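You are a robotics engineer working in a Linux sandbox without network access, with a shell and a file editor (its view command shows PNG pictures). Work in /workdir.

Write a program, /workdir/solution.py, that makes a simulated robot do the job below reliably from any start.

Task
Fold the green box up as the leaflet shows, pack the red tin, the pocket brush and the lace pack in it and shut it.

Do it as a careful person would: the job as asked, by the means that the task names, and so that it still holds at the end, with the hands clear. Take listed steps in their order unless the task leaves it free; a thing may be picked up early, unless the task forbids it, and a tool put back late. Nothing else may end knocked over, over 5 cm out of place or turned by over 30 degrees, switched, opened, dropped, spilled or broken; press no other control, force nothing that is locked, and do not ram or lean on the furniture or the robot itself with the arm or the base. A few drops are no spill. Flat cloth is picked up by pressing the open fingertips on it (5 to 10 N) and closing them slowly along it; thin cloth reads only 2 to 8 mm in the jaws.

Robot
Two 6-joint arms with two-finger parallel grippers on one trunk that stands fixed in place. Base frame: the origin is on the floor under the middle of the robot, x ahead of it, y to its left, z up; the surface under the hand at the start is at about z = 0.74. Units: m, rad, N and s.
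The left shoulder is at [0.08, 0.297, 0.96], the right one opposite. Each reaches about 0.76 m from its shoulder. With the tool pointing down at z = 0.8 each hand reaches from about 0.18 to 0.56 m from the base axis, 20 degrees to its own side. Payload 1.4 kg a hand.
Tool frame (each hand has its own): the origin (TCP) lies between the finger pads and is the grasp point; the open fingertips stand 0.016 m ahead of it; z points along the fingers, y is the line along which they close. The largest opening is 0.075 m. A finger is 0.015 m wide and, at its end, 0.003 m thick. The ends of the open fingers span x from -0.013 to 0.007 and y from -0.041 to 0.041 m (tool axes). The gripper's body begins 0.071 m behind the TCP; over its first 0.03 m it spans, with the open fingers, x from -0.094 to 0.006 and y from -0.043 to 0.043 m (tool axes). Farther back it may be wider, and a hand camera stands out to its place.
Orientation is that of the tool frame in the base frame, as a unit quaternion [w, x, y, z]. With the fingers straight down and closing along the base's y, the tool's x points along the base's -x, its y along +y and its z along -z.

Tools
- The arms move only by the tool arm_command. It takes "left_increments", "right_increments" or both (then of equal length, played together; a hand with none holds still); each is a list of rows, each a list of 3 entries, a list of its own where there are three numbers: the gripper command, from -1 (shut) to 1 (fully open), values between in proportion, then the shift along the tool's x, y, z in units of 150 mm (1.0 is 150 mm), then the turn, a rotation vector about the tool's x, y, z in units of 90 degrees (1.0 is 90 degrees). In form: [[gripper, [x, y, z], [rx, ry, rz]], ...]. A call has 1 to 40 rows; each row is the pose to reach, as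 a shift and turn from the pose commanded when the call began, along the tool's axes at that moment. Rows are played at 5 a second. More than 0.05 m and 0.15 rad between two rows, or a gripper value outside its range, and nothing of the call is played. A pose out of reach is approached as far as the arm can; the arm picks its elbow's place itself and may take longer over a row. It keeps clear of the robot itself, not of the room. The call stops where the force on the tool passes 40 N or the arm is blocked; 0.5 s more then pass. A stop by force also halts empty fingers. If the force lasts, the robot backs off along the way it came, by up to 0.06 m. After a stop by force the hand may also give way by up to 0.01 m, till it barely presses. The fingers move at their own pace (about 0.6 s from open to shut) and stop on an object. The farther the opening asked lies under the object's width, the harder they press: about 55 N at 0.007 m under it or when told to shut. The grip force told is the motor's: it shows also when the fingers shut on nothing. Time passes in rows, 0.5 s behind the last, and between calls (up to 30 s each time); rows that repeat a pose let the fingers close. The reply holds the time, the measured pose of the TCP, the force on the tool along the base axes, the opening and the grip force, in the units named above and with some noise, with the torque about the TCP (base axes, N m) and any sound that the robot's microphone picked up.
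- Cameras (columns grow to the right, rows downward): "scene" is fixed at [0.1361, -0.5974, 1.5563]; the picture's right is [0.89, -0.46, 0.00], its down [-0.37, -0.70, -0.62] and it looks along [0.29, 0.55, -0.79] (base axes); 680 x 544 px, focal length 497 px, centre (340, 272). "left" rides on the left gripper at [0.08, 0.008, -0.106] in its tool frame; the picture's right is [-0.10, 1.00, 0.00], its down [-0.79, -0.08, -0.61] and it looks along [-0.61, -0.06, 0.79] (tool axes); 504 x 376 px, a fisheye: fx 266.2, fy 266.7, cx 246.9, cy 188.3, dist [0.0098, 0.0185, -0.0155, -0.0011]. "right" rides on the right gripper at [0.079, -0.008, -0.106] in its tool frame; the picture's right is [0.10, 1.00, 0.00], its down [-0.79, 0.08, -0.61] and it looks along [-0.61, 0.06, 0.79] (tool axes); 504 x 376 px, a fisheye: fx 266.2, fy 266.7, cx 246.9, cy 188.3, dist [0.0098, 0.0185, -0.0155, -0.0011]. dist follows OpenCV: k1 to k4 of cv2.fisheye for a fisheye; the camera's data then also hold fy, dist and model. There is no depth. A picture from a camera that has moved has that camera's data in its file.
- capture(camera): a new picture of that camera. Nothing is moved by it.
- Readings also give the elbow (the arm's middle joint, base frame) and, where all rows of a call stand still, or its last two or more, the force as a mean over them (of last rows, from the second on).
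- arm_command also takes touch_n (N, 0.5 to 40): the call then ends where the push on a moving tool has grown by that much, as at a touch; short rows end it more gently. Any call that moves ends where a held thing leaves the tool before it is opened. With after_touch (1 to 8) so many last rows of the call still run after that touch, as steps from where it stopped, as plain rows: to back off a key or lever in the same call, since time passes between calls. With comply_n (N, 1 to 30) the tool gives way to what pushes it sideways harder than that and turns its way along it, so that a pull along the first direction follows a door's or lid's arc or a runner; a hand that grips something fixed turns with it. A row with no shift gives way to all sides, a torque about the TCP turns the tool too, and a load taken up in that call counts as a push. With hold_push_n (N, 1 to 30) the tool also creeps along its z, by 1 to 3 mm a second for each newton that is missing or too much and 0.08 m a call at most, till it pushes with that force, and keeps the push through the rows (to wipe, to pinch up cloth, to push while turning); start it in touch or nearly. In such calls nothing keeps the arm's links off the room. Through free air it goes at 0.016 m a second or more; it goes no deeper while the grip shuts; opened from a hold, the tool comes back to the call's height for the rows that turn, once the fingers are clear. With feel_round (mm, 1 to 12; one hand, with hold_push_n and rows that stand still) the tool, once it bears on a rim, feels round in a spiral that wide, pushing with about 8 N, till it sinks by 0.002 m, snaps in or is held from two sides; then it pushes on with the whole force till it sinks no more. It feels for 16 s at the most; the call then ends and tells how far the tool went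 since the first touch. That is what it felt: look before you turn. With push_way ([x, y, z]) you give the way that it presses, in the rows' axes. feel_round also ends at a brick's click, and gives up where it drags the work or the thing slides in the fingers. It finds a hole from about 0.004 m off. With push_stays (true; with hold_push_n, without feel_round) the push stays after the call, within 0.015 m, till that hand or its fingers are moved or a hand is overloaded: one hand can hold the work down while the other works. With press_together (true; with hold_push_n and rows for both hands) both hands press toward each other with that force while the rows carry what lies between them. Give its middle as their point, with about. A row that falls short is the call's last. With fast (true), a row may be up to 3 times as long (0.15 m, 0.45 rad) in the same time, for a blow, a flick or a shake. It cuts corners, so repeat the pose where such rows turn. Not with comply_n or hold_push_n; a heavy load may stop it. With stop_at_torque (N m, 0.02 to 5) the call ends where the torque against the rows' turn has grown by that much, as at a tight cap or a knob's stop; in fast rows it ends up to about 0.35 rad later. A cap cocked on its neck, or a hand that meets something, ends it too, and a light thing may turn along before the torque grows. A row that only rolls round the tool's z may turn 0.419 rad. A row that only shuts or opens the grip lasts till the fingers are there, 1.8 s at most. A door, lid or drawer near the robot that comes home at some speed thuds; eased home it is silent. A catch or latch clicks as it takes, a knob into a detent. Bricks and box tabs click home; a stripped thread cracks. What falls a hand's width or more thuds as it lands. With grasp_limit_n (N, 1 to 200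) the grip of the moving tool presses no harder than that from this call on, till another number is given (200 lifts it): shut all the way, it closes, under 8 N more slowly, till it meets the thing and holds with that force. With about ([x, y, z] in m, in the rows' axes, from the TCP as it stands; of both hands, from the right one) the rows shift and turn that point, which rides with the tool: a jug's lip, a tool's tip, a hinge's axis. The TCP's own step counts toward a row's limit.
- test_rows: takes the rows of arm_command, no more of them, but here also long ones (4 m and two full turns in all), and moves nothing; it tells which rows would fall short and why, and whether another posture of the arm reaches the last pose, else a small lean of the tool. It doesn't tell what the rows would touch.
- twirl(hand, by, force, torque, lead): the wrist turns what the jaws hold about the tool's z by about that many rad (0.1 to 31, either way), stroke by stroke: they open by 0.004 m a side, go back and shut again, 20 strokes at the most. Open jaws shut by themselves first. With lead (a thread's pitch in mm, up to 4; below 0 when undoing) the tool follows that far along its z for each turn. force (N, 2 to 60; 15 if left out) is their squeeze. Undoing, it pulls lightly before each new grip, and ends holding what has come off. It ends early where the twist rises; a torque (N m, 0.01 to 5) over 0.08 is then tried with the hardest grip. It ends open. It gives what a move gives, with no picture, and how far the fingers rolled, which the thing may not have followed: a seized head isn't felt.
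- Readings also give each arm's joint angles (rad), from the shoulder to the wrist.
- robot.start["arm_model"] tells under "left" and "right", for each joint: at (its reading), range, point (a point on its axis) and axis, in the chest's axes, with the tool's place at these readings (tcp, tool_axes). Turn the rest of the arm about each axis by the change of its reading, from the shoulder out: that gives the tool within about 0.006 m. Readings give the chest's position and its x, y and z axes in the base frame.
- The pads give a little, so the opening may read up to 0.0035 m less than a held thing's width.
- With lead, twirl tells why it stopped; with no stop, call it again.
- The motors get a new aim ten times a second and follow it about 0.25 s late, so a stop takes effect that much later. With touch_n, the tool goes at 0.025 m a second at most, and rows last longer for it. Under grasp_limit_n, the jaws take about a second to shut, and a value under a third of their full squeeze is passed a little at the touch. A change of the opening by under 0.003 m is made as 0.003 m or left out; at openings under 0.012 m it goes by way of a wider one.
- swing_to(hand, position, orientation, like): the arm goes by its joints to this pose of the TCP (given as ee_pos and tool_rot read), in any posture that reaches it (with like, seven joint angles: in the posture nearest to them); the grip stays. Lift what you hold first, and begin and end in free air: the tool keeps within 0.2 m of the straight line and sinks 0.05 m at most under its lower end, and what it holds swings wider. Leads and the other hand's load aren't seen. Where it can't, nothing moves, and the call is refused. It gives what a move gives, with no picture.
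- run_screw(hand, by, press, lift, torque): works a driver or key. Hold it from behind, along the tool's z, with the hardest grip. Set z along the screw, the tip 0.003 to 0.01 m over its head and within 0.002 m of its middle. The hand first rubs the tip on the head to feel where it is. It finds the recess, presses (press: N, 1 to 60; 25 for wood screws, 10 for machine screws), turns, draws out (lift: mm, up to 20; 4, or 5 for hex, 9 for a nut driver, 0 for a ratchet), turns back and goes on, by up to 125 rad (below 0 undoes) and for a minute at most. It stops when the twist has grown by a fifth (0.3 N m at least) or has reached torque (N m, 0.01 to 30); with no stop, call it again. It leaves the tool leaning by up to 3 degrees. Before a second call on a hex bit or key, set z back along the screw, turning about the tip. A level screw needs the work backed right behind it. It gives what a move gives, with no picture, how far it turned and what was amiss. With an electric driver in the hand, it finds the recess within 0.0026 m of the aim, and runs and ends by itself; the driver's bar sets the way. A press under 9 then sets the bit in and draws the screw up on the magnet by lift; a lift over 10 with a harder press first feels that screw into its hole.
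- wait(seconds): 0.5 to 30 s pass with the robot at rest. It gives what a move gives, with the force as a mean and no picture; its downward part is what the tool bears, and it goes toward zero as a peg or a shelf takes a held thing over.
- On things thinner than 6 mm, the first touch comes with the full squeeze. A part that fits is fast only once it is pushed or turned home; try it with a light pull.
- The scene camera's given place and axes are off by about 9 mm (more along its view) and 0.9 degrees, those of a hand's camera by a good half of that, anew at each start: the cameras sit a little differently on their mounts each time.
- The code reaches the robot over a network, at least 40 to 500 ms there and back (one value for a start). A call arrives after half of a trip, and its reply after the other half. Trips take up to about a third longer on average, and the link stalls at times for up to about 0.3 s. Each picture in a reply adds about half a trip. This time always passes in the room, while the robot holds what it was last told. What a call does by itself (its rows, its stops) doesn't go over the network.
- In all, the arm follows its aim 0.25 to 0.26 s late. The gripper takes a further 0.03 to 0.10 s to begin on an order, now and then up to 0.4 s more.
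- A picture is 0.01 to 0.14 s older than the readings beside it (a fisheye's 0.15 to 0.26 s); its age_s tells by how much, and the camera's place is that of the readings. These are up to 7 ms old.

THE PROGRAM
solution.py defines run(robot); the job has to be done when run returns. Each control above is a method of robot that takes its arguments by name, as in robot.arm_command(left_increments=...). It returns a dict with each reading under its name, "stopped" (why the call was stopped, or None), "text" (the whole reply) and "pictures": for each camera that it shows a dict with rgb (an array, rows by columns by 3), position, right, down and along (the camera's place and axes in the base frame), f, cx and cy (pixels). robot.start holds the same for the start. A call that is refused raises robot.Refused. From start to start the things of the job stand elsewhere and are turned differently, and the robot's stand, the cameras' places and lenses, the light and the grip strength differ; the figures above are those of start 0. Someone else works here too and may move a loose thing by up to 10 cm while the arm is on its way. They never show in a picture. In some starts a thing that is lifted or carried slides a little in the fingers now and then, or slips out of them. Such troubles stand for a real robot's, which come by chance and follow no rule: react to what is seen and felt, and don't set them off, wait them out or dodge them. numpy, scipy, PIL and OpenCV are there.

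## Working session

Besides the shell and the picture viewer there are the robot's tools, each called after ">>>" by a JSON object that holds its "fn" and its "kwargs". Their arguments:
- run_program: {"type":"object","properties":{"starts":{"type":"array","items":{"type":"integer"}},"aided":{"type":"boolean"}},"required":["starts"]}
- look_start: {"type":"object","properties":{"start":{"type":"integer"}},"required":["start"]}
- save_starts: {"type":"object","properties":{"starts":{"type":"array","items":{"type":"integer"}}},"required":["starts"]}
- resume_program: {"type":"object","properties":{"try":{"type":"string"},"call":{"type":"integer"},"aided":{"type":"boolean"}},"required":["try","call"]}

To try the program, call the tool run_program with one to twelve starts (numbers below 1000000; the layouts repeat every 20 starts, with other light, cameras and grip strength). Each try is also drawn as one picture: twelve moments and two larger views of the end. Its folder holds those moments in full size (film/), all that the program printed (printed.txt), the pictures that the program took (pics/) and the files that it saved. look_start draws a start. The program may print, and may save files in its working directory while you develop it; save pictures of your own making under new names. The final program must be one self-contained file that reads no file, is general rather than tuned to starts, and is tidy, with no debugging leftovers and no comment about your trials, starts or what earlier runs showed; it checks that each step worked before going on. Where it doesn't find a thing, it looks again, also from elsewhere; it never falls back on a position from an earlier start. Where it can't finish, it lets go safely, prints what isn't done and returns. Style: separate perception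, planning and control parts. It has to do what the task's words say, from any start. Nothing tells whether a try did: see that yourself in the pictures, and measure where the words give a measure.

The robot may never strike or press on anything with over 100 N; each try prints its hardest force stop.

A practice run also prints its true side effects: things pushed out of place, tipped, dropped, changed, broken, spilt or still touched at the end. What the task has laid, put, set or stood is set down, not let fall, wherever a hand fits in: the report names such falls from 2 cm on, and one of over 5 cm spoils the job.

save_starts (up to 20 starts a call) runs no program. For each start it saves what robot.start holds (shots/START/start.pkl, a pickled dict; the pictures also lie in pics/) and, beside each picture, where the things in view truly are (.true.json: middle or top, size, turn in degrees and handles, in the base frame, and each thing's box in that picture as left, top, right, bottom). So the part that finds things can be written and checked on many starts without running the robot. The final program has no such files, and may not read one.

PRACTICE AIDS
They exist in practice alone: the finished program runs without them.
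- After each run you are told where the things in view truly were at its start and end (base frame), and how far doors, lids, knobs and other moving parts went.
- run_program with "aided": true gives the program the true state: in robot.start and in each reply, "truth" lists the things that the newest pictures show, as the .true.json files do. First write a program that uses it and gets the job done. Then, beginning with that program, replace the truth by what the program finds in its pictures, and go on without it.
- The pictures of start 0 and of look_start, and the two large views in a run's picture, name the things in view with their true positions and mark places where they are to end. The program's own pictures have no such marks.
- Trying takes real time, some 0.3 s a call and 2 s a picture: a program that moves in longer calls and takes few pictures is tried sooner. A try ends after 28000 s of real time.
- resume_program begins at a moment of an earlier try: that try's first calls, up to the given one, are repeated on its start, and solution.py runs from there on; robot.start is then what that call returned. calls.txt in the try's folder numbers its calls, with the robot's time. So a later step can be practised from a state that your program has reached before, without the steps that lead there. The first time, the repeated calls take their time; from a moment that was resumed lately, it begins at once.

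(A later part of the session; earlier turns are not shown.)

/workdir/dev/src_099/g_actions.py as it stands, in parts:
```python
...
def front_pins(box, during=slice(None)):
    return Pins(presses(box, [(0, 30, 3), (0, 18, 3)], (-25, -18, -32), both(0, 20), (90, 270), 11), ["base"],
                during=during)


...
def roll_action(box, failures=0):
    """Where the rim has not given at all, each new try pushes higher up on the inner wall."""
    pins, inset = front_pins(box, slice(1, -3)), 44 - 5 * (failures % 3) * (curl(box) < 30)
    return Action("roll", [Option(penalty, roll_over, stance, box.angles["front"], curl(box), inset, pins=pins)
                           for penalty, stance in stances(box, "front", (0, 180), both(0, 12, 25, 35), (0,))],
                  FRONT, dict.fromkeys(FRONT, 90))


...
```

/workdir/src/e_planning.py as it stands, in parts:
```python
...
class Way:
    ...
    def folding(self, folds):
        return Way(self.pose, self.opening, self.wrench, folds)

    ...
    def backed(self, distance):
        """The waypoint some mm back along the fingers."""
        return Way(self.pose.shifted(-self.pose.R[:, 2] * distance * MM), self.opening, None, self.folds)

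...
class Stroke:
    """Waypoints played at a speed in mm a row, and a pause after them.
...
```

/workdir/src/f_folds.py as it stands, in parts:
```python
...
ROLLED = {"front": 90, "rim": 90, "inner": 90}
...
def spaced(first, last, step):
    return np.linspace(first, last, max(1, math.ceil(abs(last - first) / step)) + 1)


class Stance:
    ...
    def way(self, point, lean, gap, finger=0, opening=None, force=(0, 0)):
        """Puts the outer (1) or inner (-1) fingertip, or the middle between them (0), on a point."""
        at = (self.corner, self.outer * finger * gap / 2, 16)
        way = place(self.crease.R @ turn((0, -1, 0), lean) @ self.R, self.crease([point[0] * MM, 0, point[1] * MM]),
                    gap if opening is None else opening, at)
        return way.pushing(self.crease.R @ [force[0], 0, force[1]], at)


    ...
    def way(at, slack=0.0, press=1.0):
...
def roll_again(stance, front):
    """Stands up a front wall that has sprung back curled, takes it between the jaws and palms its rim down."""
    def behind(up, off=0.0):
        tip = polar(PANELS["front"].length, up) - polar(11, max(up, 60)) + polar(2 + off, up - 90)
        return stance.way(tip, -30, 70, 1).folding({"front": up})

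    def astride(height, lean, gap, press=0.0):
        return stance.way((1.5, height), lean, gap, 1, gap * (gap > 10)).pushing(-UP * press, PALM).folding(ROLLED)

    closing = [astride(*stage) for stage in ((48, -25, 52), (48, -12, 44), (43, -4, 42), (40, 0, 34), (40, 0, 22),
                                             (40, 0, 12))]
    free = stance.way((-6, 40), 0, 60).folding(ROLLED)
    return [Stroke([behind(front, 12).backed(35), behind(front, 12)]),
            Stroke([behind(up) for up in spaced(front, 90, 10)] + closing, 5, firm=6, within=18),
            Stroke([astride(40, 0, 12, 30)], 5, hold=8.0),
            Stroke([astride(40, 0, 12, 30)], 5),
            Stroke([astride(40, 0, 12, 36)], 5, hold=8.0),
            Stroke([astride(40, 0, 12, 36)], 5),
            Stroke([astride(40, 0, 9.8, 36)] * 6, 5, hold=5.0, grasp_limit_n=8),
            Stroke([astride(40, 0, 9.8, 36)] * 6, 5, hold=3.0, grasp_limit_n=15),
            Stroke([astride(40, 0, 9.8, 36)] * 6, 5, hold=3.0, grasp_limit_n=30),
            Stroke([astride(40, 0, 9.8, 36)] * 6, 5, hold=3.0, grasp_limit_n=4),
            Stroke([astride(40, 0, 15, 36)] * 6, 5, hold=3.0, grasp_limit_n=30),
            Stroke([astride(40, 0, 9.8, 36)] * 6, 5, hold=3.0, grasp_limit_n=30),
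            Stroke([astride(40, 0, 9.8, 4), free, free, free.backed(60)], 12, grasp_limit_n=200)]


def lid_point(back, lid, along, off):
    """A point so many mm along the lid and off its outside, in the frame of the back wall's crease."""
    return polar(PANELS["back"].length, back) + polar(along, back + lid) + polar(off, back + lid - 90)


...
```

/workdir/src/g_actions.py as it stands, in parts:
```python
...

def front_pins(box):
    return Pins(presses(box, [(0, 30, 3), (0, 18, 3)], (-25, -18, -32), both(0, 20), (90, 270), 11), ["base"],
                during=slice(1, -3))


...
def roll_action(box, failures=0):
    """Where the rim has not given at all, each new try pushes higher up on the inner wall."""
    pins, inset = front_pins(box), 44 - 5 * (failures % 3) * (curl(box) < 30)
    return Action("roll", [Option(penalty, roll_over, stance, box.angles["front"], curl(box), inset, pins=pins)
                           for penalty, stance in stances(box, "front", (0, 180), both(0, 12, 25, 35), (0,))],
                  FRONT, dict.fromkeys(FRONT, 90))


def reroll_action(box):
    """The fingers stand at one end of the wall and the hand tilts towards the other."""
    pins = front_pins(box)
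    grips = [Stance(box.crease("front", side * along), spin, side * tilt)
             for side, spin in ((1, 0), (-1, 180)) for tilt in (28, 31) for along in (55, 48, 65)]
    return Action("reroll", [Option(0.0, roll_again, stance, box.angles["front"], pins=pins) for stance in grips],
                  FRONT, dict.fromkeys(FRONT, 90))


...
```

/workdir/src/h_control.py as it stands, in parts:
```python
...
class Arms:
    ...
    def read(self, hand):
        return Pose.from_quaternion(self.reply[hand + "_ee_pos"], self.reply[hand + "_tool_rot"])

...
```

```bash
cd /workdir && python3 - <<'E'
import re
p='src/f_folds.py'; s=open(p).read()
a=s.index("    closing = [astride(*stage)"); b=s.index("def lid_point")
s=s[:a]+'''    closing = [astride(*stage) for stage in ((48, -25, 52), (48, -12, 44), (43, -4, 42), (40, 0, 34), (40, 0, 22),
                                             (40, 0, 15))]
    free = stance.way((-6, 40), 0, 60).folding(ROLLED)
    return [Stroke([behind(front, 12).backed(35), behind(front, 12)]),
            Stroke([behind(up) for up in spaced(front, 90, 10)] + closing, 5, firm=6, within=18),
            Stroke([astride(40, 0, 15, 30)], 5, hold=8.0),
            *(Stroke([astride(40, 0, gap, 36)] * 6, 5, hold=3.0, grasp_limit_n=30) for gap in (15, 9.8, 15, 9.8)),
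            Stroke([astride(40, 0, 9.8, 4), free, free, free.backed(60)], 12, grasp_limit_n=200)]


'''+s[b:]
open(p,'w').write(s)
E
sh dev/mk.sh r16; sed -n 1,194p src/h_control.py
```

```text
# =============================================================================
# Control
# =============================================================================

class Arms:
    """Both arms, moved by true tool poses in the base frame."""

    def __init__(self, robot):
        self.robot, self.reply = robot, robot.start
        self.calibration = {hand: Calibration(hand) for hand in HANDS}
        self.commanded = {hand: self.read(hand) for hand in HANDS}
        self.way = {hand: Way(self.pose(hand), self.gap(hand)) for hand in HANDS}
        self.effort = {hand: np.zeros(3) for hand in HANDS}
        self.adrift, self.carrying, self.clicks = set(), dict.fromkeys(HANDS, False), 0

    def read(self, hand):
        return Pose.from_quaternion(self.reply[hand + "_ee_pos"], self.reply[hand + "_tool_rot"])

    def pose(self, hand):
        return self.calibration[hand].true(self.read(hand))

    def gap(self, hand):
        return self.reply[hand + "_finger_gap"]

    def lag(self, hand):
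        """From where a hand's fingertips are to where they should be."""
        tip = np.array(TIP) * MM
        return self.way[hand].pose(tip) - self.pose(hand)(tip)

    def holding(self, hand):
        return self.gap(hand) > 10 * MM

    def recalibrate(self, calibration):
        self.calibration = calibration
        for hand in HANDS:
            self.way[hand] = Way(calibration[hand].true(self.commanded[hand]), self.way[hand].opening)

    def command(self, hand, way, rounds=3):
        """The motor pose that holds a waypoint: the soft joints are wound up to give its wrench."""
        read = self.calibration[hand].read(way.pose, rounds)
        if not way.wrench.any():
            return read
        posture = Posture(hand, read)
        return posture.turned(read, posture.torques(way.wrench, read.p) / JOINT_STIFFNESS)

    def rows(self, hand, path):
        start = self.commanded[hand]
        return [[-1.0 if self.carrying[hand] else min(1.0, max(-1.0, 2 * way.opening / MAX_GAP - 1)),
                 (start.R.T @ (pose.p - start.p) / 0.15).tolist(),
                 (rotation_vector(start.R.T @ pose.R) / (math.pi / 2)).tolist()] for pose, way in path]

    def interpolate(self, hand, ways, speed):
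        path = [(self.commanded[hand], self.way[hand])]
        for way in ways:
            begin = path[-1][1]
            changes = np.array([way.pose.minus(begin.pose), self.command(hand, way).minus(path[-1][0])])
            count = max(1, math.ceil(np.linalg.norm(changes[:, :3], axis=1).max() / (speed * MM) - 1e-6),
                        math.ceil(np.linalg.norm(changes[:, 3:], axis=1).max() / min(0.135, speed / 100)))
            for share in np.arange(1, count + 1) / count:
                between = Way(begin.pose.towards(way.pose, share),
                              begin.opening + (way.opening - begin.opening) * share,
                              begin.wrench + (way.wrench - begin.wrench) * share)
                path.append((self.command(hand, between), between))
        return path[1:]

    def move(self, ways, speed=42, **options):
        """Moves the hands through their waypoints together. Returns why it stopped, if it did."""
        paths = {hand: self.interpolate(hand, own, speed) for hand, own in ways.items()}
        count = max(map(len, paths.values()))
        paths = {hand: path + path[-1:] * (count - len(path)) for hand, path in paths.items()}
        for first in range(0, count, 40):
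            part = {hand: path[first:first + 40] for hand, path in paths.items()}
            self.reply = self.robot.arm_command(
                **{hand + "_increments": self.rows(hand, path) for hand, path in part.items()}, **options)
            stopped, text, idle = self.reply["stopped"], self.reply["text"], dict(self.way)
            self.clicks += "".join(re.findall(r"heard:.*", text)).count("click")
            short = re.search(r"hand out of reach.*?row (\d+).*", text)
            for hand, path in part.items():
                self.commanded[hand], self.way[hand] = path[int(short[1]) - 1 if short else -1]
            if stopped or short:
                self.adrift.update(HANDS)
            for hand in HANDS if stopped else ():
                self.commanded[hand], self.way[hand] = self.read(hand), Way(self.pose(hand), self.way[hand].opening)
            slipped = re.search(r"stopped in row (\d+).*left the tool", text)
            if slipped and not short:
                left = {hand: [way for _, way in path[first + int(slipped[1]) - 1:]] for hand, path in paths.items()}
                pressing = {hand: [way] for hand, way in idle.items() if way.wrench.any()}
                return self.move(pressing | left, speed, **options)
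            if stopped or short:
                return stopped or short[0]
        return None

    def follow(self, hand, ways, speed, limit, settle=0.0, or_past=False, **options):
        """Moves a hand from waypoint to waypoint, adding the force (up to `limit`) that keeps its tips on the path.

        It dwells on the last waypoint until the tips are within `settle` mm of it, `or_past` it.
        """
        for count, way in enumerate(ways + ways[-1:] * (6 if settle else 0)):
            stopped = self.move({hand: [way.pushing(self.effort[hand])]}, speed, **options)
            if stopped:
                return stopped
            error = self.lag(hand)
            spent, past = np.linalg.norm(self.effort[hand]) > 0.99 * limit, or_past and error @ self.effort[hand] < 0
            if count >= len(ways) - 1 and (np.linalg.norm(error) < settle * MM or spent or past):
                break
            stiffness = Posture(hand, self.read(hand)).stiffness(way.pose(np.array(TIP) * MM))
            effort = self.effort[hand] + 0.8 * stiffness @ error
            self.effort[hand] = effort * min(1.0, limit / np.linalg.norm(effort))
        return None

    def click_home(self, hand, ways, speed, **options):
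        """Moves a hand from waypoint to waypoint until both tabs have clicked."""
        for way in ways:
            stopped = None if self.clicks >= 2 else self.move({hand: [way, way]}, speed, **options)
            if stopped:
                return stopped
        return None

    def let_go(self, hand):
        """Eases a hand off whatever it holds or presses."""
        here, self.carrying[hand] = Way(self.pose(hand), min(self.gap(hand) + 0.02, MAX_GAP)), False
        self.move({hand: [here, here, here.backed(30), here.backed(40).raised(30)]}, 12, grasp_limit_n=200)

    def travel(self, hand, ways):
        """Moves a hand through free air, and makes sure of its commanded pose if that was in doubt."""
        stopped = self.move({hand: ways})
        pose = self.commanded[hand]
        if not stopped and (hand in self.adrift or np.linalg.norm(self.read(hand).p - pose.p) > 6 * MM):
            try:
                self.reply = self.robot.swing_to(hand=hand, position=pose.p.tolist(), orientation=pose.quaternion(),
                                                 like=list(self.reply[hand + "_joint angles"]))
                self.adrift.discard(hand)
            except self.robot.Refused:
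                pass
        return stopped

    def wait(self, seconds):
        self.reply = self.robot.wait(seconds=seconds)

    def play(self, hand, strokes):
        """Plays strokes until one is stopped. Returns why, if one was."""
        for stroke in strokes:
            self.carrying[hand] = stroke.carrying
            if stroke.firm:
                stopped = self.follow(hand, stroke.ways, stroke.speed, stroke.firm, **stroke.options)
            elif stroke.until_click:
                stopped = self.click_home(hand, stroke.ways, stroke.speed, **stroke.options)
            else:
                stopped, self.effort[hand] = self.move({hand: stroke.ways}, stroke.speed, **stroke.options), np.zeros(3)
            if stopped or np.linalg.norm(self.lag(hand)) > stroke.within * MM:
                if stroke.retreat:
                    self.move({hand: stroke.retreat}, 12)
                return stopped or "off its path"
            if stroke.hold:
                self.wait(stroke.hold)
        return None


class Cameras:
    """Takes pictures, with what is known of each camera's place and colour cast."""

    def __init__(self, arms):
        self.arms, self.tints, self.scene = arms, {}, None

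    def view(self, name, picture):
        view, arms = View(picture, name, self.tints.get(name)), self.arms
        if name in HANDS:
            view.read = arms.read(name)
        self.place(view)
        view.block_slab(ROBOT_PLATE)
        for hand in HANDS:
            view.block(*arm_balls(hand, arms.pose(hand), arms.gap(hand)), own=hand == name)
        return view

    def learn_tints(self, views):
        """Settles each camera's colour cast as the median over some views."""
        self.tints = {name: np.median([view.tint for view in views if view.name == name], axis=0)
                      for name in {view.name for view in views}}
        for view in views:
            view.balance(self.tints[view.name])

    def place(self, view):
        if view.name in HANDS:
            arm = self.arms.calibration[view.name]
            view.pose = arm.true(view.read) @ arm.mount(view.read.inverse() @ view.given)
        if self.scene:
            view.pose, view.doubt = (view.pose, (MM, 0.004)) if view.name in HANDS else (self.scene, (MM, 0.001))

    def look(self, name):
        if name in HANDS:
            self.arms.wait(0.5)
        return self.view(name, self.arms.robot.capture(camera=name)["pictures"][name])
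```

>>> {"fn": "resume_program", "kwargs": {"try": "099_start219", "call": 587, "aided": true}}

```text
start 219: the program ran to its end; ended at 1654 s after 113 calls; force stops 0; side effects: none; picture: runs/112_start219/film.png
truly, at the start (base frame, m): green box middle [0.313, -0.161, 0.741], turned -167.0 degrees; red tin middle [0.386, 0.136, 0.757], turned 92.0 degrees; green box inside top [0.313, -0.163, 0.743], turned -167.0 degrees; pocket brush middle [0.301, 0.133, 0.758], turned 92.0 degrees; lace pack middle [0.221, 0.131, 0.756], turned 92.0 degrees; goods board middle [0.311, 0.134, 0.744], turned 92.0 degrees; green box front wall middle [0.289, -0.053, 0.741], turned to -0.0 degrees (shut 90.0, open 0.0); green box wall top middle [0.282, -0.021, 0.741], turned to -0.0 degrees (shut 90.0, open 0.0); green box inner wall middle [0.275, 0.01, 0.741], turned to -0.0 degrees (shut 90.0, open 0.0); green box left side middle [0.431, -0.135, 0.741], turned to 0.0 degrees (shut 90.0, open 0.0); green box right side middle [0.195, -0.187, 0.741], turned to -0.0 degrees (shut 90.0, open 0.0); green box left front ear middle [0.407, -0.03, 0.741], turned to -0.0 degrees (shut 90.0, open 0.0); green box right front ear middle [0.172, -0.082, 0.741], turned to -0.0 degrees (shut 90.0, open 0.0); green box back wall middle [0.337, -0.269, 0.741], turned to -0.0 degrees (shut 90.0, open 0.0); green box left back ear middle [0.454, -0.24, 0.741], turned to 0.0 degrees (shut 90.0, open 0.0); green box right back ear middle [0.219, -0.292, 0.741], turned to 0.0 degrees (shut 90.0, open 0.0)
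truly, at the end (base frame, m): green box middle [0.378, -0.056, 0.742], turned -170.0 degrees; red tin middle [0.386, 0.136, 0.757], turned 92.0 degrees; green box inside top [0.378, -0.057, 0.743], turned -170.0 degrees; pocket brush middle [0.301, 0.133, 0.758], turned 92.0 degrees; lace pack middle [0.221, 0.131, 0.756], turned 92.0 degrees; green box inner wall middle [0.363, 0.032, 0.8], turned to 73.6 degrees (shut 90.0, open 0.0); green box wall top middle [0.358, 0.059, 0.791], turned to 42.7 degrees (shut 90.0, open 0.0); green box left front ear middle [0.425, 0.032, 0.77], turned to 89.3 degrees (shut 90.0, open 0.0); green box front wall middle [0.361, 0.042, 0.765], turned to 52.1 degrees (shut 90.0, open 0.0); green box right front ear middle [0.303, 0.013, 0.771], turned to 86.3 degrees (shut 90.0, open 0.0); green box left side middle [0.467, -0.041, 0.771], turned to 91.3 degrees (shut 90.0, open 0.0); green box right side middle [0.287, -0.071, 0.771], turned to 88.6 degrees (shut 90.0, open 0.0); green box left back ear middle [0.452, -0.123, 0.77], turned to 88.8 degrees (shut 90.0, open 0.0); green box right back ear middle [0.329, -0.144, 0.771], turned to 88.2 degrees (shut 90.0, open 0.0); green box back wall middle [0.396, -0.165, 0.741], turned to -0.0 degrees (shut 90.0, open 0.0); goods board middle [0.311, 0.134, 0.744], turned 92.0 degrees
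truly, parts that move: green box front wall turns from 90 (shut) to 0 (open) degrees: -0 at the start, -0 to 90.3 on the way, 52.1 at the end; green box wall top turns from 90 (shut) to 0 (open) degrees: -0 at the start, -0 to 74.1 on the way, 42.7 at the end; green box inner wall turns from 90 (shut) to 0 (open) degrees: -0 at the start, -0 to 117.6 on the way, 73.6 at the end; green box left side turns from 90 (shut) to 0 (open) degrees: 0 at the start, 0 to 91.4 on the way, 91.3 at the end; green box right side turns from 90 (shut) to 0 (open) degrees: -0 at the start, -0 to 89.9 on the way, 88.6 at the end; green box left front ear turns from 90 (shut) to 0 (open) degrees: -0 at the start, -0 to 89.9 on the way, 89.3 at the end; green box right front ear turns from 90 (shut) to 0 (open) degrees: -0 at the start, -0 to 89.9 on the way, 86.3 at the end; green box back wall turns from 90 (shut) to 0 (open) degrees: -0 at the start, -1.6 to -0 on the way, -0 at the end
fr52 ri35 in75 s+90 fe+87 be+88 s-91 fe-89 be-89
plan 33.23361682891846
END fr52 ri43 in74 s+89 fe+86 be+88 s-91 fe-89 be-89 0
```

```bash
cd /workdir && cat runs/112*/log.txt | tail -30; cat runs/110*/log.txt | tail -12; cat runs/109*/log.txt | tail -12; grep -n "def spyroll" -A28 dev/harness.py
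```

```text
581 t1490 o56 pry r r0.74 p0.39#18 ~1: fr54 ri24 in87 TRUE ri35 in75 | v5 0.86 at (436,-105,147) d [ 4 -3] 0.5
598 t1521 o58 drag r r1.00 p0.00#0 ~2: fr52 TRUE ri35 in74 | v3 0.90 at (375,-43,193) d [-4  4] -1.2
1 tip [-19.  68.] lag [-1.  3.] g72 e [0. 0.] F1 fr52 ri37 in80 s+89 s-91 box [0. 0.] 0
2 tip [-29.  71.] lag [-0. -1.] g72 e [0. 0.] F2 fr52 ri36 in75 s+89 s-91 box [0. 0.] 0
3 tip [-34.  76.] lag [ 2. -2.] g72 e [0. 0.] F3 fr56 ri36 in75 s+89 s-91 box [0. 0.] 0
4 tip [-41.  80.] lag [ 2. -1.] g72 e [-0.  1.] F3 fr66 ri36 in75 s+89 s-91 box [-0. -1.] 0
5 tip [-49.  84.] lag [2. 0.] g72 e [-0.  1.] F3 fr76 ri36 in75 s+89 s-91 box [-0. -1.] 0
6 tip [-56.  84.] lag [2. 0.] g72 e [-1.  0.] F3 fr84 ri36 in75 s+89 s-91 box [-0. -1.] 0
7 tip [-43.  73.] lag [2. 2.] g52 e [-1.  0.] F3 fr87 ri36 in75 s+89 s-91 box [0. 0.] 0
8 tip [-41.  61.] lag [-0.  2.] g43 e [-2. -0.] F4 fr90 ri36 in75 s+89 s-91 box [0. 0.] 0
9 tip [-42.  53.] lag [-1.  5.] g43 e [-2. -1.] F3 fr90 ri36 in77 s+89 s-91 box [0. 0.] 0
10 tip [-33.  46.] lag [-1.  4.] g34 e [-2. -2.] F6 fr90 ri40 in88 s+89 s-91 box [0. 0.] 0
11 tip [-20.  42.] lag [-0.  0.] g21 e [-2. -2.] F3 fr90 ri47 in104 s+88 s-91 box [0. 0.] 0
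12 tip [-12.  41.] lag [ 0. -1.] g14 e [-2. -2.] F2 fr90 ri50 in118 s+88 s-91 box [0. 0.] 0
13 tip [-9. 31.] lag [  3. -12.] g14 e [-2. -2.] F26 fr89 ri74 in98 s+88 s-91 box [0. 0.] 0
14 tip [-7. 26.] lag [  5. -16.] g14 e [0. 0.] F29 fr89 ri74 in98 s+88 s-91 box [0. 0.] 0
15 tip [-6. 26.] lag [  3. -16.] g12 e [0. 0.] F29 fr89 ri73 in100 s+88 s-91 box [-0. -1.] 0
16 tip [-7. 26.] lag [  6. -17.] g15 e [0. 0.] F29 fr89 ri72 in101 s+88 s-91 box [-0. -1.] 0
17 tip [-4. 26.] lag [  4. -16.] g11 e [0. 0.] F30 fr90 ri70 in105 s+88 s-91 box [-0. -1.] 1
18 tip [-37.  96.] lag [-2.  1.] g60 e [0. 0.] F5 fr52 ri43 in74 s+89 s-91 box [-2.  1.] 0
667 t1653 o61 reroll l r0.36 p0.00#2 pin ~1 ~2: fr54 in94 TRUE ri43 in74 | v5 0.89 at (377,-44,191) d [-2  2] -1.3
5 tip [-48.  83.] lag [ 2. -0.] g72 e [-1.  0.] F2 fr75 ri36 in75 s+90 s-91 box [-1.  0.] 0
6 tip [-55.  84.] lag [ 3. -0.] g72 e [-1.  0.] F2 fr83 ri36 in75 s+90 s-91 box [-1.  0.] 0
7 tip [-44.  73.] lag [1. 1.] g52 e [-2. -0.] F3 fr89 ri36 in75 s+90 s-91 box [-1.  0.] 0
8 tip [-41.  60.] lag [-0.  1.] g43 e [-2. -0.] F6 fr90 ri36 in75 s+90 s-91 box [-1.  0.] 0
9 tip [-42.  53.] lag [-1.  5.] g43 e [-2. -0.] F4 fr90 ri36 in76 s+90 s-91 box [-1.  0.] 0
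10 tip [-33.  47.] lag [-1.  5.] g34 e [-2. -1.] F3 fr90 ri40 in87 s+90 s-91 box [-1.  0.] 0
11 tip [-22.  43.] lag [-1.  1.] g22 e [-2. -2.] F2 fr90 ri47 in102 s+90 s-91 box [-1.  0.] 0
12 tip [-11.  40.] lag [-1. -2.] g11 e [-2. -2.] F3 fr90 ri52 in121 s+90 s-91 box [-1.  0.] 0
13 tip [-8. 32.] lag [  2. -10.] g11 e [-2. -2.] F19 fr90 ri67 in108 s+90 s-91 box [-1.  0.] 0
14 tip [-5. 31.] lag [  3. -11.] g9 e [0. 0.] F23 fr90 ri70 in110 s+90 s-91 box [-2.  0.] 1
15 tip [-38.  97.] lag [-2.  2.] g60 e [0. 0.] F4 fr52 ri40 in75 s+90 s-91 box [-3.  3.] 0
657 t1628 o61 reroll l r0.36 p0.00#2 pin ~1 ~1: fr53 ri33 TRUE ri40 in75 | v5 0.84 at (376,-44,192) d [-3  2] -0.6
18 tip [-11.  20.] lag [-1.  1.] g9 e [-2. -3.] F1 fr90 ri59 in120 s+90 s-91 box [-1.  3.] 0
19 tip [-10.  16.] lag [-2. -4.] g8 e [0. 0.] F15 fr90 ri60 in120 s+90 s-91 box [-1.  3.] 0
20 tip [-9. 16.] lag [-0. -4.] g9 e [0. 0.] F16 fr90 ri60 in119 s+90 s-91 box [-1.  3.] 0
21 tip [-9. 15.] lag [-1. -4.] g9 e [0. 0.] F14 fr90 ri61 in119 s+90 s-91 box [-1.  3.] 0
22 tip [-9. 15.] lag [-2. -3.] g9 e [0. 0.] F14 fr90 ri61 in119 s+90 s-91 box [-1.  3.] 0
23 tip [-11.  16.] lag [-4. -3.] g10 e [0. 0.] F15 fr90 ri61 in118 s+90 s-91 box [-1.  3.] 0
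24 tip [-11.  15.] lag [-5. -3.] g10 e [0. 0.] F18 fr90 ri61 in119 s+90 s-91 box [-1.  3.] 0
25 tip [-11.  16.] lag [-5. -2.] g10 e [0. 0.] F14 fr90 ri62 in118 s+90 s-91 box [-0.  2.] 0
26 tip [-12.  17.] lag [-6. -1.] g11 e [0. 0.] F16 fr90 ri65 in115 s+90 s-91 box [-0.  2.] 1
27 tip [-12.  15.] lag [-6. -2.] g12 e [0. 0.] F19 fr90 ri66 in114 s+90 s-91 box [-0.  2.] 0
28 tip [-43.  87.] lag [ 1. -6.] g74 e [0. 0.] F2 fr52 ri36 in75 s+90 s-91 box [3. 2.] 0
671 t1640 o59 reroll l r0.45 p-0.11#3 pin ~0 ~1: ri32 in79 fe+90 | v5 0.89 at (432,-105,147) d [3 3] 0.3
134:def spyroll(J,names=('roll',)):
135-    play=J.arms.play; move=J.arms.move; state={'on':None}
136-    perform=J.perform
137-    def pf(plan):
138-        state['on']=plan.hand if plan.action.name in names else None; state['n']=0; state['box']=J.box; state['t0']=J.true_pose()
139-        try: return perform(plan)
140-        finally: state['on']=None
141-    J.perform=pf
142-    def mv(ways,speed=42,**o):
143-        r=move(ways,speed,**o); h=state['on']
144-        if h and h in ways and speed<20:
145-            state['n']+=1
146-            J.cameras.look('scene'); A=J.arms; I=state['box'].crease('front').inverse(); t=tangles(J.robot)
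147-            T=A.pose(h); W=A.way[h]; s=-np.sign((I.R@T.R[:,1])[0]); o_=np.array([-1,s*A.gap(h)*500,16])*MM
148-            d=state['t0'].inverse()@J.true_pose()
149-            log(state['n'],'tip',(I(T(o_))*1000)[[0,2]].round(),'lag',(I.R@(T(o_)-W.pose(o_))*1000)[[0,2]].round(),'g%.0f'%(A.gap(h)*1000),'e',(I.R@A.effort[h])[[0,2]].round(),'F%.0f'%np.linalg.norm(A.force(h)),*['%s%.0f'%(short(n),t[n]) for n in ['front','rim','inner']+SIDES],'box',(d.p[:2]*1000).round(),J.robot.truth['green box'].get('tilt',''))
150-        return r
151-    J.arms.move=mv
152-def spystep(J,action,crease,names,strokes=None):
153-    """plays the chosen strokes of an action waypoint by waypoint"""
154-    move=J.arms.move; perform=J.perform; st={'on':None}
155-    def pf(plan):
156-        st.update(on=plan.hand if plan.action.name==action else None,n=0,box=J.box,t0=J.true_pose())
157-        try: return perform(plan)
158-        finally: st['on']=None
159-    J.perform=pf
160-    def mv(ways,speed=42,**o):
161-        h=st['on']
162-        if not(h and h in ways and speed<20) or st.get('busy'): return move(ways,speed,**o)
```

```bash
cd /workdir && python3 - <<'E'
p='src/f_folds.py'; s=open(p).read()
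a=s.index("    closing = [astride(*stage)"); b=s.index("def lid_point")
s=s[:a]+'''    closing = [astride(*stage) for stage in ((48, -25, 52), (48, -12, 44), (43, -4, 42), (40, 0, 34), (40, 0, 22),
                                             (40, 0, 12))]
    squeezed, pressed, widened = (astride(40, 0, gap, press) for gap, press in ((9.8, 18), (9.8, 36), (15, 36)))
    free = stance.way((-6, 40), 0, 60).folding(ROLLED)
    return [Stroke([behind(front, 12).backed(35), behind(front, 12)]),
            Stroke([behind(up) for up in spaced(front, 90, 10)] + closing, 5, firm=6, within=18),
            Stroke([astride(40, 0, 12, 18)] + [squeezed] * 6, 5, hold=2.0, grasp_limit_n=30),
            Stroke([pressed], 5, hold=4.0), Stroke([widened] * 6, 5, hold=1.0),
            Stroke([squeezed] * 3 + [pressed] + [widened] * 3, 5, until_click=True, grasp_limit_n=45),
            Stroke([astride(40, 0, 15, 4), free, free, free.backed(60)], 12, grasp_limit_n=200)]


'''+s[b:]
open(p,'w').write(s)
E
sh dev/mk.sh r16; grep -n "def wait" -A4 src/h_control.py; grep -n "def attempt" -A25 src/i_job.py; grep -n "def perform" -A32 src/i_job.py
```

```text
137:    def wait(self, seconds):
138-        self.reply = self.robot.wait(seconds=seconds)
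139-
140-    def play(self, hand, strokes):
141-        """Plays strokes until one is stopped. Returns why, if one was."""
224:    def attempt(self, plan, worked, outcome):
225-        """Carries out a plan and looks at what came of it."""
226-        performed = self.perform(plan)
227-        self.observe(plan.hand, worked, *[outcome] * performed)
228-        return performed
229-
230-    def slide(self, goal):
231-        """Slides the box to a pose by one of its standing sides, in stages if need be."""
232-        for _ in range(5):
233-            if goal.apart(self.box.pose) < 0.014:
234-                return
235-            stages = [self.box.pose.towards(goal, share) for share in (1.0, 0.6, 0.35, 0.2)]
236-            plans = ((stage, self.planner.plan(drag_action(self.box, stage), least))
237-                     for least in (0.5, 0.2) for stage in stages)
238-            stage, plan = next((found for found in plans if found[1]), (None, None))
239-            if plan is None:
240-                return
241-            self.attempt(plan, SIDES, Box(stage, self.box.angles))
242-
243-    def station_pose(self):
244-        x, y, yaw = self.station
245-        if self.box.pose.R[0, 0] > 0:
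246-            y, yaw = (y, yaw - 180) if self.station == WALL_STATION else (-y, 180 - yaw)
247-        return Pose.planar(x, y, TABLE_Z, yaw)
248-
249-    def move_to(self, station):
204:    def perform(self, plan):
205-        """Carries out a plan. Returns False if the box was no longer where the plan has it."""
206-        hand, helper = plan.hand, other(plan.hand)
207-        self.park(hand if plan.pin else helper)
208-        pin = self.approach(helper, plan.pin) if plan.pin else []
209-        if pin is None:
210-            return False
211-        pinned = pin and plan.option.pins.during.stop or len(plan.strokes)
212-        halted = bool(self.arms.play(helper, pin[:2]))
213-        slipped = halted and self.arms.pose(helper).apart(pin[1].ways[-1].pose, 0) > 5 * MM
214-        self.slips += slipped
215-        strokes = None if slipped else self.approach(hand, plan.strokes)
216-        stopped = strokes and self.arms.play(hand, strokes[:pinned])
217-        if stopped:
218-            self.arms.let_go(hand)
219-        self.arms.play(helper, pin[2:])
220-        if strokes and not stopped and self.arms.play(hand, strokes[pinned:]):
221-            self.arms.let_go(hand)
222-        return bool(strokes)
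223-
224-    def attempt(self, plan, worked, outcome):
225-        """Carries out a plan and looks at what came of it."""
226-        performed = self.perform(plan)
227-        self.observe(plan.hand, worked, *[outcome] * performed)
228-        return performed
229-
230-    def slide(self, goal):
231-        """Slides the box to a pose by one of its standing sides, in stages if need be."""
232-        for _ in range(5):
233-            if goal.apart(self.box.pose) < 0.014:
234-                return
235-            stages = [self.box.pose.towards(goal, share) for share in (1.0, 0.6, 0.35, 0.2)]
236-            plans = ((stage, self.planner.plan(drag_action(self.box, stage), least))
```

>>> {"fn": "resume_program", "kwargs": {"try": "099_start219", "call": 587, "aided": true}}

```text
start 219: the program ran to its end; ended at 1661 s after 120 calls; force stops 0; side effects: none; picture: runs/113_start219/film.png
truly, at the start (base frame, m): green box middle [0.313, -0.161, 0.741], turned -167.0 degrees; red tin middle [0.386, 0.136, 0.757], turned 92.0 degrees; green box inside top [0.313, -0.163, 0.743], turned -167.0 degrees; pocket brush middle [0.301, 0.133, 0.758], turned 92.0 degrees; lace pack middle [0.221, 0.131, 0.756], turned 92.0 degrees; goods board middle [0.311, 0.134, 0.744], turned 92.0 degrees; green box front wall middle [0.289, -0.053, 0.741], turned to -0.0 degrees (shut 90.0, open 0.0); green box wall top middle [0.282, -0.021, 0.741], turned to -0.0 degrees (shut 90.0, open 0.0); green box inner wall middle [0.275, 0.01, 0.741], turned to -0.0 degrees (shut 90.0, open 0.0); green box left side middle [0.431, -0.135, 0.741], turned to 0.0 degrees (shut 90.0, open 0.0); green box right side middle [0.195, -0.187, 0.741], turned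 to -0.0 degrees (shut 90.0, open 0.0); green box left front ear middle [0.407, -0.03, 0.741], turned to -0.0 degrees (shut 90.0, open 0.0); green box right front ear middle [0.172, -0.082, 0.741], turned to -0.0 degrees (shut 90.0, open 0.0); green box back wall middle [0.337, -0.269, 0.741], turned to -0.0 degrees (shut 90.0, open 0.0); green box left back ear middle [0.454, -0.24, 0.741], turned to 0.0 degrees (shut 90.0, open 0.0); green box right back ear middle [0.219, -0.292, 0.741], turned to 0.0 degrees (shut 90.0, open 0.0)
truly, at the end (base frame, m): green box middle [0.362, -0.209, 0.742], turned -168.0 degrees; red tin middle [0.386, 0.136, 0.757], turned 92.0 degrees; green box inside top [0.363, -0.211, 0.743], turned -168.0 degrees; pocket brush middle [0.301, 0.133, 0.758], turned 92.0 degrees; lace pack middle [0.221, 0.131, 0.756], turned 92.0 degrees; green box inner wall middle [0.344, -0.123, 0.799], turned to 74.2 degrees (shut 90.0, open 0.0); green box wall top middle [0.338, -0.095, 0.791], turned to 43.7 degrees (shut 90.0, open 0.0); green box left front ear middle [0.406, -0.119, 0.77], turned to 89.2 degrees (shut 90.0, open 0.0); green box front wall middle [0.341, -0.112, 0.765], turned to 52.1 degrees (shut 90.0, open 0.0); green box left side middle [0.452, -0.19, 0.771], turned to 90.1 degrees (shut 90.0, open 0.0); green box right front ear middle [0.285, -0.144, 0.771], turned to 87.1 degrees (shut 90.0, open 0.0); green box right side middle [0.273, -0.229, 0.771], turned to 89.7 degrees (shut 90.0, open 0.0); green box left back ear middle [0.44, -0.273, 0.77], turned to 88.8 degrees (shut 90.0, open 0.0); green box right back ear middle [0.318, -0.3, 0.771], turned to 87.8 degrees (shut 90.0, open 0.0); green box back wall middle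 [0.386, -0.318, 0.741], turned to -0.0 degrees (shut 90.0, open 0.0); green box lid middle [0.408, -0.421, 0.741], turned to -0.0 degrees (shut 90.0, open 0.0)
truly, parts that move: green box front wall turns from 90 (shut) to 0 (open) degrees: -0 at the start, -0 to 90.5 on the way, 52.1 at the end; green box wall top turns from 90 (shut) to 0 (open) degrees: -0 at the start, -0 to 77.3 on the way, 43.7 at the end; green box inner wall turns from 90 (shut) to 0 (open) degrees: -0 at the start, -0 to 121.3 on the way, 74.2 at the end; green box left side turns from 90 (shut) to 0 (open) degrees: 0 at the start, 0 to 91.4 on the way, 90.1 at the end; green box right side turns from 90 (shut) to 0 (open) degrees: -0 at the start, -0 to 89.7 on the way, 89.7 at the end; green box left front ear turns from 90 (shut) to 0 (open) degrees: -0 at the start, -0 to 90.2 on the way, 89.2 at the end; green box right front ear turns from 90 (shut) to 0 (open) degrees: -0 at the start, -0 to 90.1 on the way, 87.1 at the end; green box back wall turns from 90 (shut) to 0 (open) degrees: -0 at the start, -2.3 to -0 on the way, -0 at the end
fr52 ri35 in75 s+90 fe+87 be+88 s-91 fe-89 be-89
plan 30.151307106018066
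END fr52 ri44 in74 s+90 fe+87 be+88 s-90 fe-89 be-89 0
```

```bash
cd /workdir; cat runs/113*/log.txt | tail -30; grep -n "PANELS = " -A22 src/c_box.py; ls runs/113*/pics | tail -12
```

```text
581 t1490 o56 pry r r0.74 p0.39#18 ~1: ri26 in85 TRUE ri35 in75 | v5 0.86 at (435,-105,147) d [ 4 -3] 0.5
597 t1520 o58 drag r r1.00 p0.30#85 ~1:  TRUE ri35 in74 | v3 0.92 at (370,-197,194) d [ 0 -3] -0.3
1 tip [-20.  69.] lag [-1.  3.] g72 e [0. 0.] F2 fr51 ri36 in75 s+90 s-90 box [0. 0.] 0
2 tip [-29.  74.] lag [0. 1.] g72 e [0. 0.] F3 fr51 ri36 in75 s+90 s-90 box [0. 0.] 0
3 tip [-34.  75.] lag [ 3. -3.] g72 e [-0. -0.] F3 fr55 ri36 in75 s+90 s-90 box [0. 0.] 0
4 tip [-40.  79.] lag [ 3. -2.] g72 e [-0. -0.] F4 fr62 ri36 in75 s+90 s-90 box [0. 0.] 0
5 tip [-46.  81.] lag [ 4. -3.] g72 e [-1. -0.] F3 fr70 ri36 in75 s+90 s-90 box [0. 0.] 0
6 tip [-53.  82.] lag [ 6. -2.] g72 e [-1. -0.] F5 fr78 ri36 in75 s+90 s-90 box [0. 0.] 0
7 tip [-43.  71.] lag [ 1. -1.] g52 e [-2. -1.] F5 fr87 ri36 in75 s+90 s-90 box [0. 0.] 0
8 tip [-42.  60.] lag [-1.  1.] g43 e [-2. -0.] F4 fr89 ri36 in75 s+90 s-90 box [0. 0.] 0
9 tip [-44.  54.] lag [-3.  6.] g44 e [-2. -0.] F1 fr90 ri36 in76 s+90 s-90 box [0. 0.] 0
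10 tip [-35.  49.] lag [-3.  7.] g34 e [-2. -1.] F7 fr90 ri39 in85 s+90 s-90 box [0. 1.] 0
11 tip [-22.  45.] lag [-2.  3.] g22 e [-2. -2.] F7 fr88 ri46 in101 s+90 s-90 box [0. 1.] 0
12 tip [-14.  45.] lag [-4.  3.] g12 e [-2. -2.] F3 fr90 ri52 in118 s+90 s-90 box [-1.  2.] 0
13 tip [-9. 40.] lag [-1. -2.] g8 e [-1. -2.] F15 fr90 ri57 in121 s+90 s-90 box [-1.  2.] 0
14 tip [-3. 28.] lag [  4. -14.] g8 e [0. 0.] F33 fr90 ri59 in120 s+90 s-90 box [-1.  1.] 0
15 tip [-4. 29.] lag [  9. -14.] g14 e [0. 0.] F31 fr89 ri77 in92 s+90 s-90 box [0. 1.] 4
16 tip [-9. 40.] lag [-1. -2.] g10 e [0. 0.] F17 fr90 ri71 in102 s+90 s-90 box [0. 1.] 0
17 tip [-9. 41.] lag [-1. -2.] g10 e [0. 0.] F18 fr90 ri70 in103 s+90 s-90 box [0. 1.] 0
18 tip [-9. 41.] lag [-1. -2.] g10 e [0. 0.] F18 fr90 ri70 in103 s+90 s-90 box [0. 1.] 0
19 tip [-3. 29.] lag [  5. -13.] g9 e [0. 0.] F30 fr90 ri70 in110 s+90 s-90 box [0. 1.] 1
20 tip [ 5. 28.] lag [ 18. -14.] g15 e [0. 0.] F32 fr90 ri70 in109 s+90 s-90 box [-0. -1.] 13
21 tip [ 5. 28.] lag [ 18. -14.] g15 e [0. 0.] F32 fr90 ri70 in109 s+90 s-90 box [-0. -2.] 13
22 tip [ 5. 28.] lag [ 18. -14.] g15 e [0. 0.] F32 fr90 ri70 in109 s+90 s-90 box [-0. -2.] 13
23 tip [-34.  88.] lag [ 2. -6.] g60 e [0. 0.] F6 fr52 ri44 in74 s+90 s-90 box [ 4. -2.] 0
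674 t1661 o61 reroll l r0.59 p0.00#9 pin ~1 ~1: ri33 in87 TRUE ri44 in74 | v5 0.86 at (367,-197,194) d [ 3 -1] 0.3
60:PANELS = make_panels()
61-HINGES = [name for name in PANELS if name != "base"]
62-
63-
64-def title(name):
65-    return name if isinstance(name, str) else name[0]
66-
67-
68-def hinges_above(name):
69-    return [] if name == "base" else [name] + hinges_above(PANELS[name].parent)
70-
71-
72-def family(name):
73-    """A panel and all that hang on it."""
74-    return [other for other in HINGES if name in hinges_above(other)]
75-
76-
77-def edge_samples(panel, step=0.006):
78-    """Points along a panel's outline and the outward direction at each."""
79-    points, outward = [], []
80-    for a, b, normal in zip(panel.outline, np.roll(panel.outline, -1, 0), panel.normals):
81-        count = max(1, round(np.linalg.norm(b - a) / step))
82-        points += [[*(a + (b - a) * (k + 0.5) / count), 0.0] for k in range(count)]
753_scene.json
753_scene.png
757_left.json
757_left.png
758_scene.json
758_scene.png
761_left.json
761_left.png
764_left.json
764_left.png
768_right.json
768_right.png
```

```bash
cd /workdir && python3 - <<'E'
p='src/f_folds.py'; s=open(p).read()
a=s.index("    squeezed, pressed, widened"); b=s.index("def lid_point")
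s=s[:a]+'''    squeezed, pressed, widened = (astride(40, 0, gap, press) for gap, press in ((9.8, 26), (9.8, 36), (14, 36)))
    free = stance.way((-6, 40), 0, 60).folding(ROLLED)
    return [Stroke([behind(front, 12).backed(35), behind(front, 12)]),
            Stroke([behind(up) for up in spaced(front, 90, 10)] + closing, 5, firm=6, within=18),
            Stroke([astride(40, 0, 12, 26)], 5, hold=3.0), Stroke([squeezed] * 6, 5, hold=2.0, grasp_limit_n=30),
            Stroke([pressed] + [widened] * 6, 5, hold=1.0),
            Stroke([squeezed] * 3 + [pressed] + [widened] * 3, 5, until_click=True),
            Stroke([astride(40, 0, 14, 4), free, free, free.backed(60)], 12, grasp_limit_n=200)]


'''+s[b:]
open(p,'w').write(s)
p='src/g_actions.py'; s=open(p).read()
s=s.replace("def front_pins(box):","def front_pins(box, during):").replace("                during=slice(1, -3))","                during=during)")
s=s.replace("pins, inset = front_pins(box), 44","pins, inset = front_pins(box, slice(1, -3)), 44").replace("    pins = front_pins(box)\n","    pins = front_pins(box, slice(1, -1))\n")
open(p,'w').write(s)
E
grep -n front_pins src/*.py; sh dev/mk.sh r16
```

```text
src/g_actions.py:99:def front_pins(box, during):
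src/g_actions.py:110:    pins, inset = front_pins(box, slice(1, -3)), 44 - 5 * (failures % 3) * (curl(box) < 30)
src/g_actions.py:118:    pins = front_pins(box, slice(1, -1))
```

>>> {"fn": "resume_program", "kwargs": {"try": "099_start219", "call": 587, "aided": true}}

```text
start 219: the program ran to its end; ended at 1782 s after 185 calls; force stops 0; side effects: none; picture: runs/114_start219/film.png
truly, at the start (base frame, m): green box middle [0.313, -0.161, 0.741], turned -167.0 degrees; red tin middle [0.386, 0.136, 0.757], turned 92.0 degrees; green box inside top [0.313, -0.163, 0.743], turned -167.0 degrees; pocket brush middle [0.301, 0.133, 0.758], turned 92.0 degrees; lace pack middle [0.221, 0.131, 0.756], turned 92.0 degrees; goods board middle [0.311, 0.134, 0.744], turned 92.0 degrees; green box front wall middle [0.289, -0.053, 0.741], turned to -0.0 degrees (shut 90.0, open 0.0); green box wall top middle [0.282, -0.021, 0.741], turned to -0.0 degrees (shut 90.0, open 0.0); green box inner wall middle [0.275, 0.01, 0.741], turned to -0.0 degrees (shut 90.0, open 0.0); green box left side middle [0.431, -0.135, 0.741], turned to 0.0 degrees (shut 90.0, open 0.0); green box right side middle [0.195, -0.187, 0.741], turned to -0.0 degrees (shut 90.0, open 0.0); green box left front ear middle [0.407, -0.03, 0.741], turned to -0.0 degrees (shut 90.0, open 0.0); green box right front ear middle [0.172, -0.082, 0.741], turned to -0.0 degrees (shut 90.0, open 0.0); green box back wall middle [0.337, -0.269, 0.741], turned to -0.0 degrees (shut 90.0, open 0.0); green box left back ear middle [0.454, -0.24, 0.741], turned to 0.0 degrees (shut 90.0, open 0.0); green box right back ear middle [0.219, -0.292, 0.741], turned to 0.0 degrees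 (shut 90.0, open 0.0)
truly, at the end (base frame, m): green box middle [0.359, -0.2, 0.741], turned -166.0 degrees; red tin middle [0.386, 0.136, 0.757], turned 92.0 degrees; green box inside top [0.359, -0.202, 0.743], turned -166.0 degrees; pocket brush middle [0.301, 0.133, 0.758], turned 92.0 degrees; lace pack middle [0.221, 0.131, 0.756], turned 92.0 degrees; green box inner wall middle [0.337, -0.115, 0.799], turned to 74.7 degrees (shut 90.0, open 0.0); green box wall top middle [0.33, -0.087, 0.791], turned to 42.6 degrees (shut 90.0, open 0.0); green box left front ear middle [0.4, -0.109, 0.77], turned to 89.3 degrees (shut 90.0, open 0.0); green box front wall middle [0.334, -0.104, 0.765], turned to 52.1 degrees (shut 90.0, open 0.0); green box left side middle [0.447, -0.178, 0.771], turned to 90.4 degrees (shut 90.0, open 0.0); green box right front ear middle [0.279, -0.138, 0.771], turned to 87.0 degrees (shut 90.0, open 0.0); green box right side middle [0.27, -0.223, 0.771], turned to 89.5 degrees (shut 90.0, open 0.0); green box left back ear middle [0.438, -0.262, 0.77], turned to 88.8 degrees (shut 90.0, open 0.0); green box right back ear middle [0.318, -0.292, 0.771], turned to 88.1 degrees (shut 90.0, open 0.0); green box back wall middle [0.386, -0.308, 0.741], turned to 0.0 degrees (shut 90.0, open 0.0); green box lid middle [0.412, -0.41, 0.741], turned to -0.0 degrees (shut 90.0, open 0.0)
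truly, parts that move: green box front wall turns from 90 (shut) to 0 (open) degrees: -0 at the start, -0 to 90.4 on the way, 52.1 at the end; green box wall top turns from 90 (shut) to 0 (open) degrees: -0 at the start, -0 to 74.6 on the way, 42.6 at the end; green box inner wall turns from 90 (shut) to 0 (open) degrees: -0 at the start, -0 to 117.9 on the way, 74.7 at the end; green box left side turns from 90 (shut) to 0 (open) degrees: 0 at the start, 0 to 91.4 on the way, 90.4 at the end; green box right side turns from 90 (shut) to 0 (open) degrees: -0 at the start, -0 to 89.7 on the way, 89.5 at the end; green box left front ear turns from 90 (shut) to 0 (open) degrees: -0 at the start, -0 to 90 on the way, 89.3 at the end; green box right front ear turns from 90 (shut) to 0 (open) degrees: -0 at the start, -0 to 90 on the way, 87 at the end; green box back wall turns from 90 (shut) to 0 (open) degrees: -0 at the start, -0.4 to 0.3 on the way, 0 at the end
fr52 ri35 in75 s+90 fe+87 be+88 s-91 fe-89 be-89
plan 30.10114550590515
END fr52 ri43 in75 s+90 fe+87 be+88 s-90 fe-89 be-89 0
```

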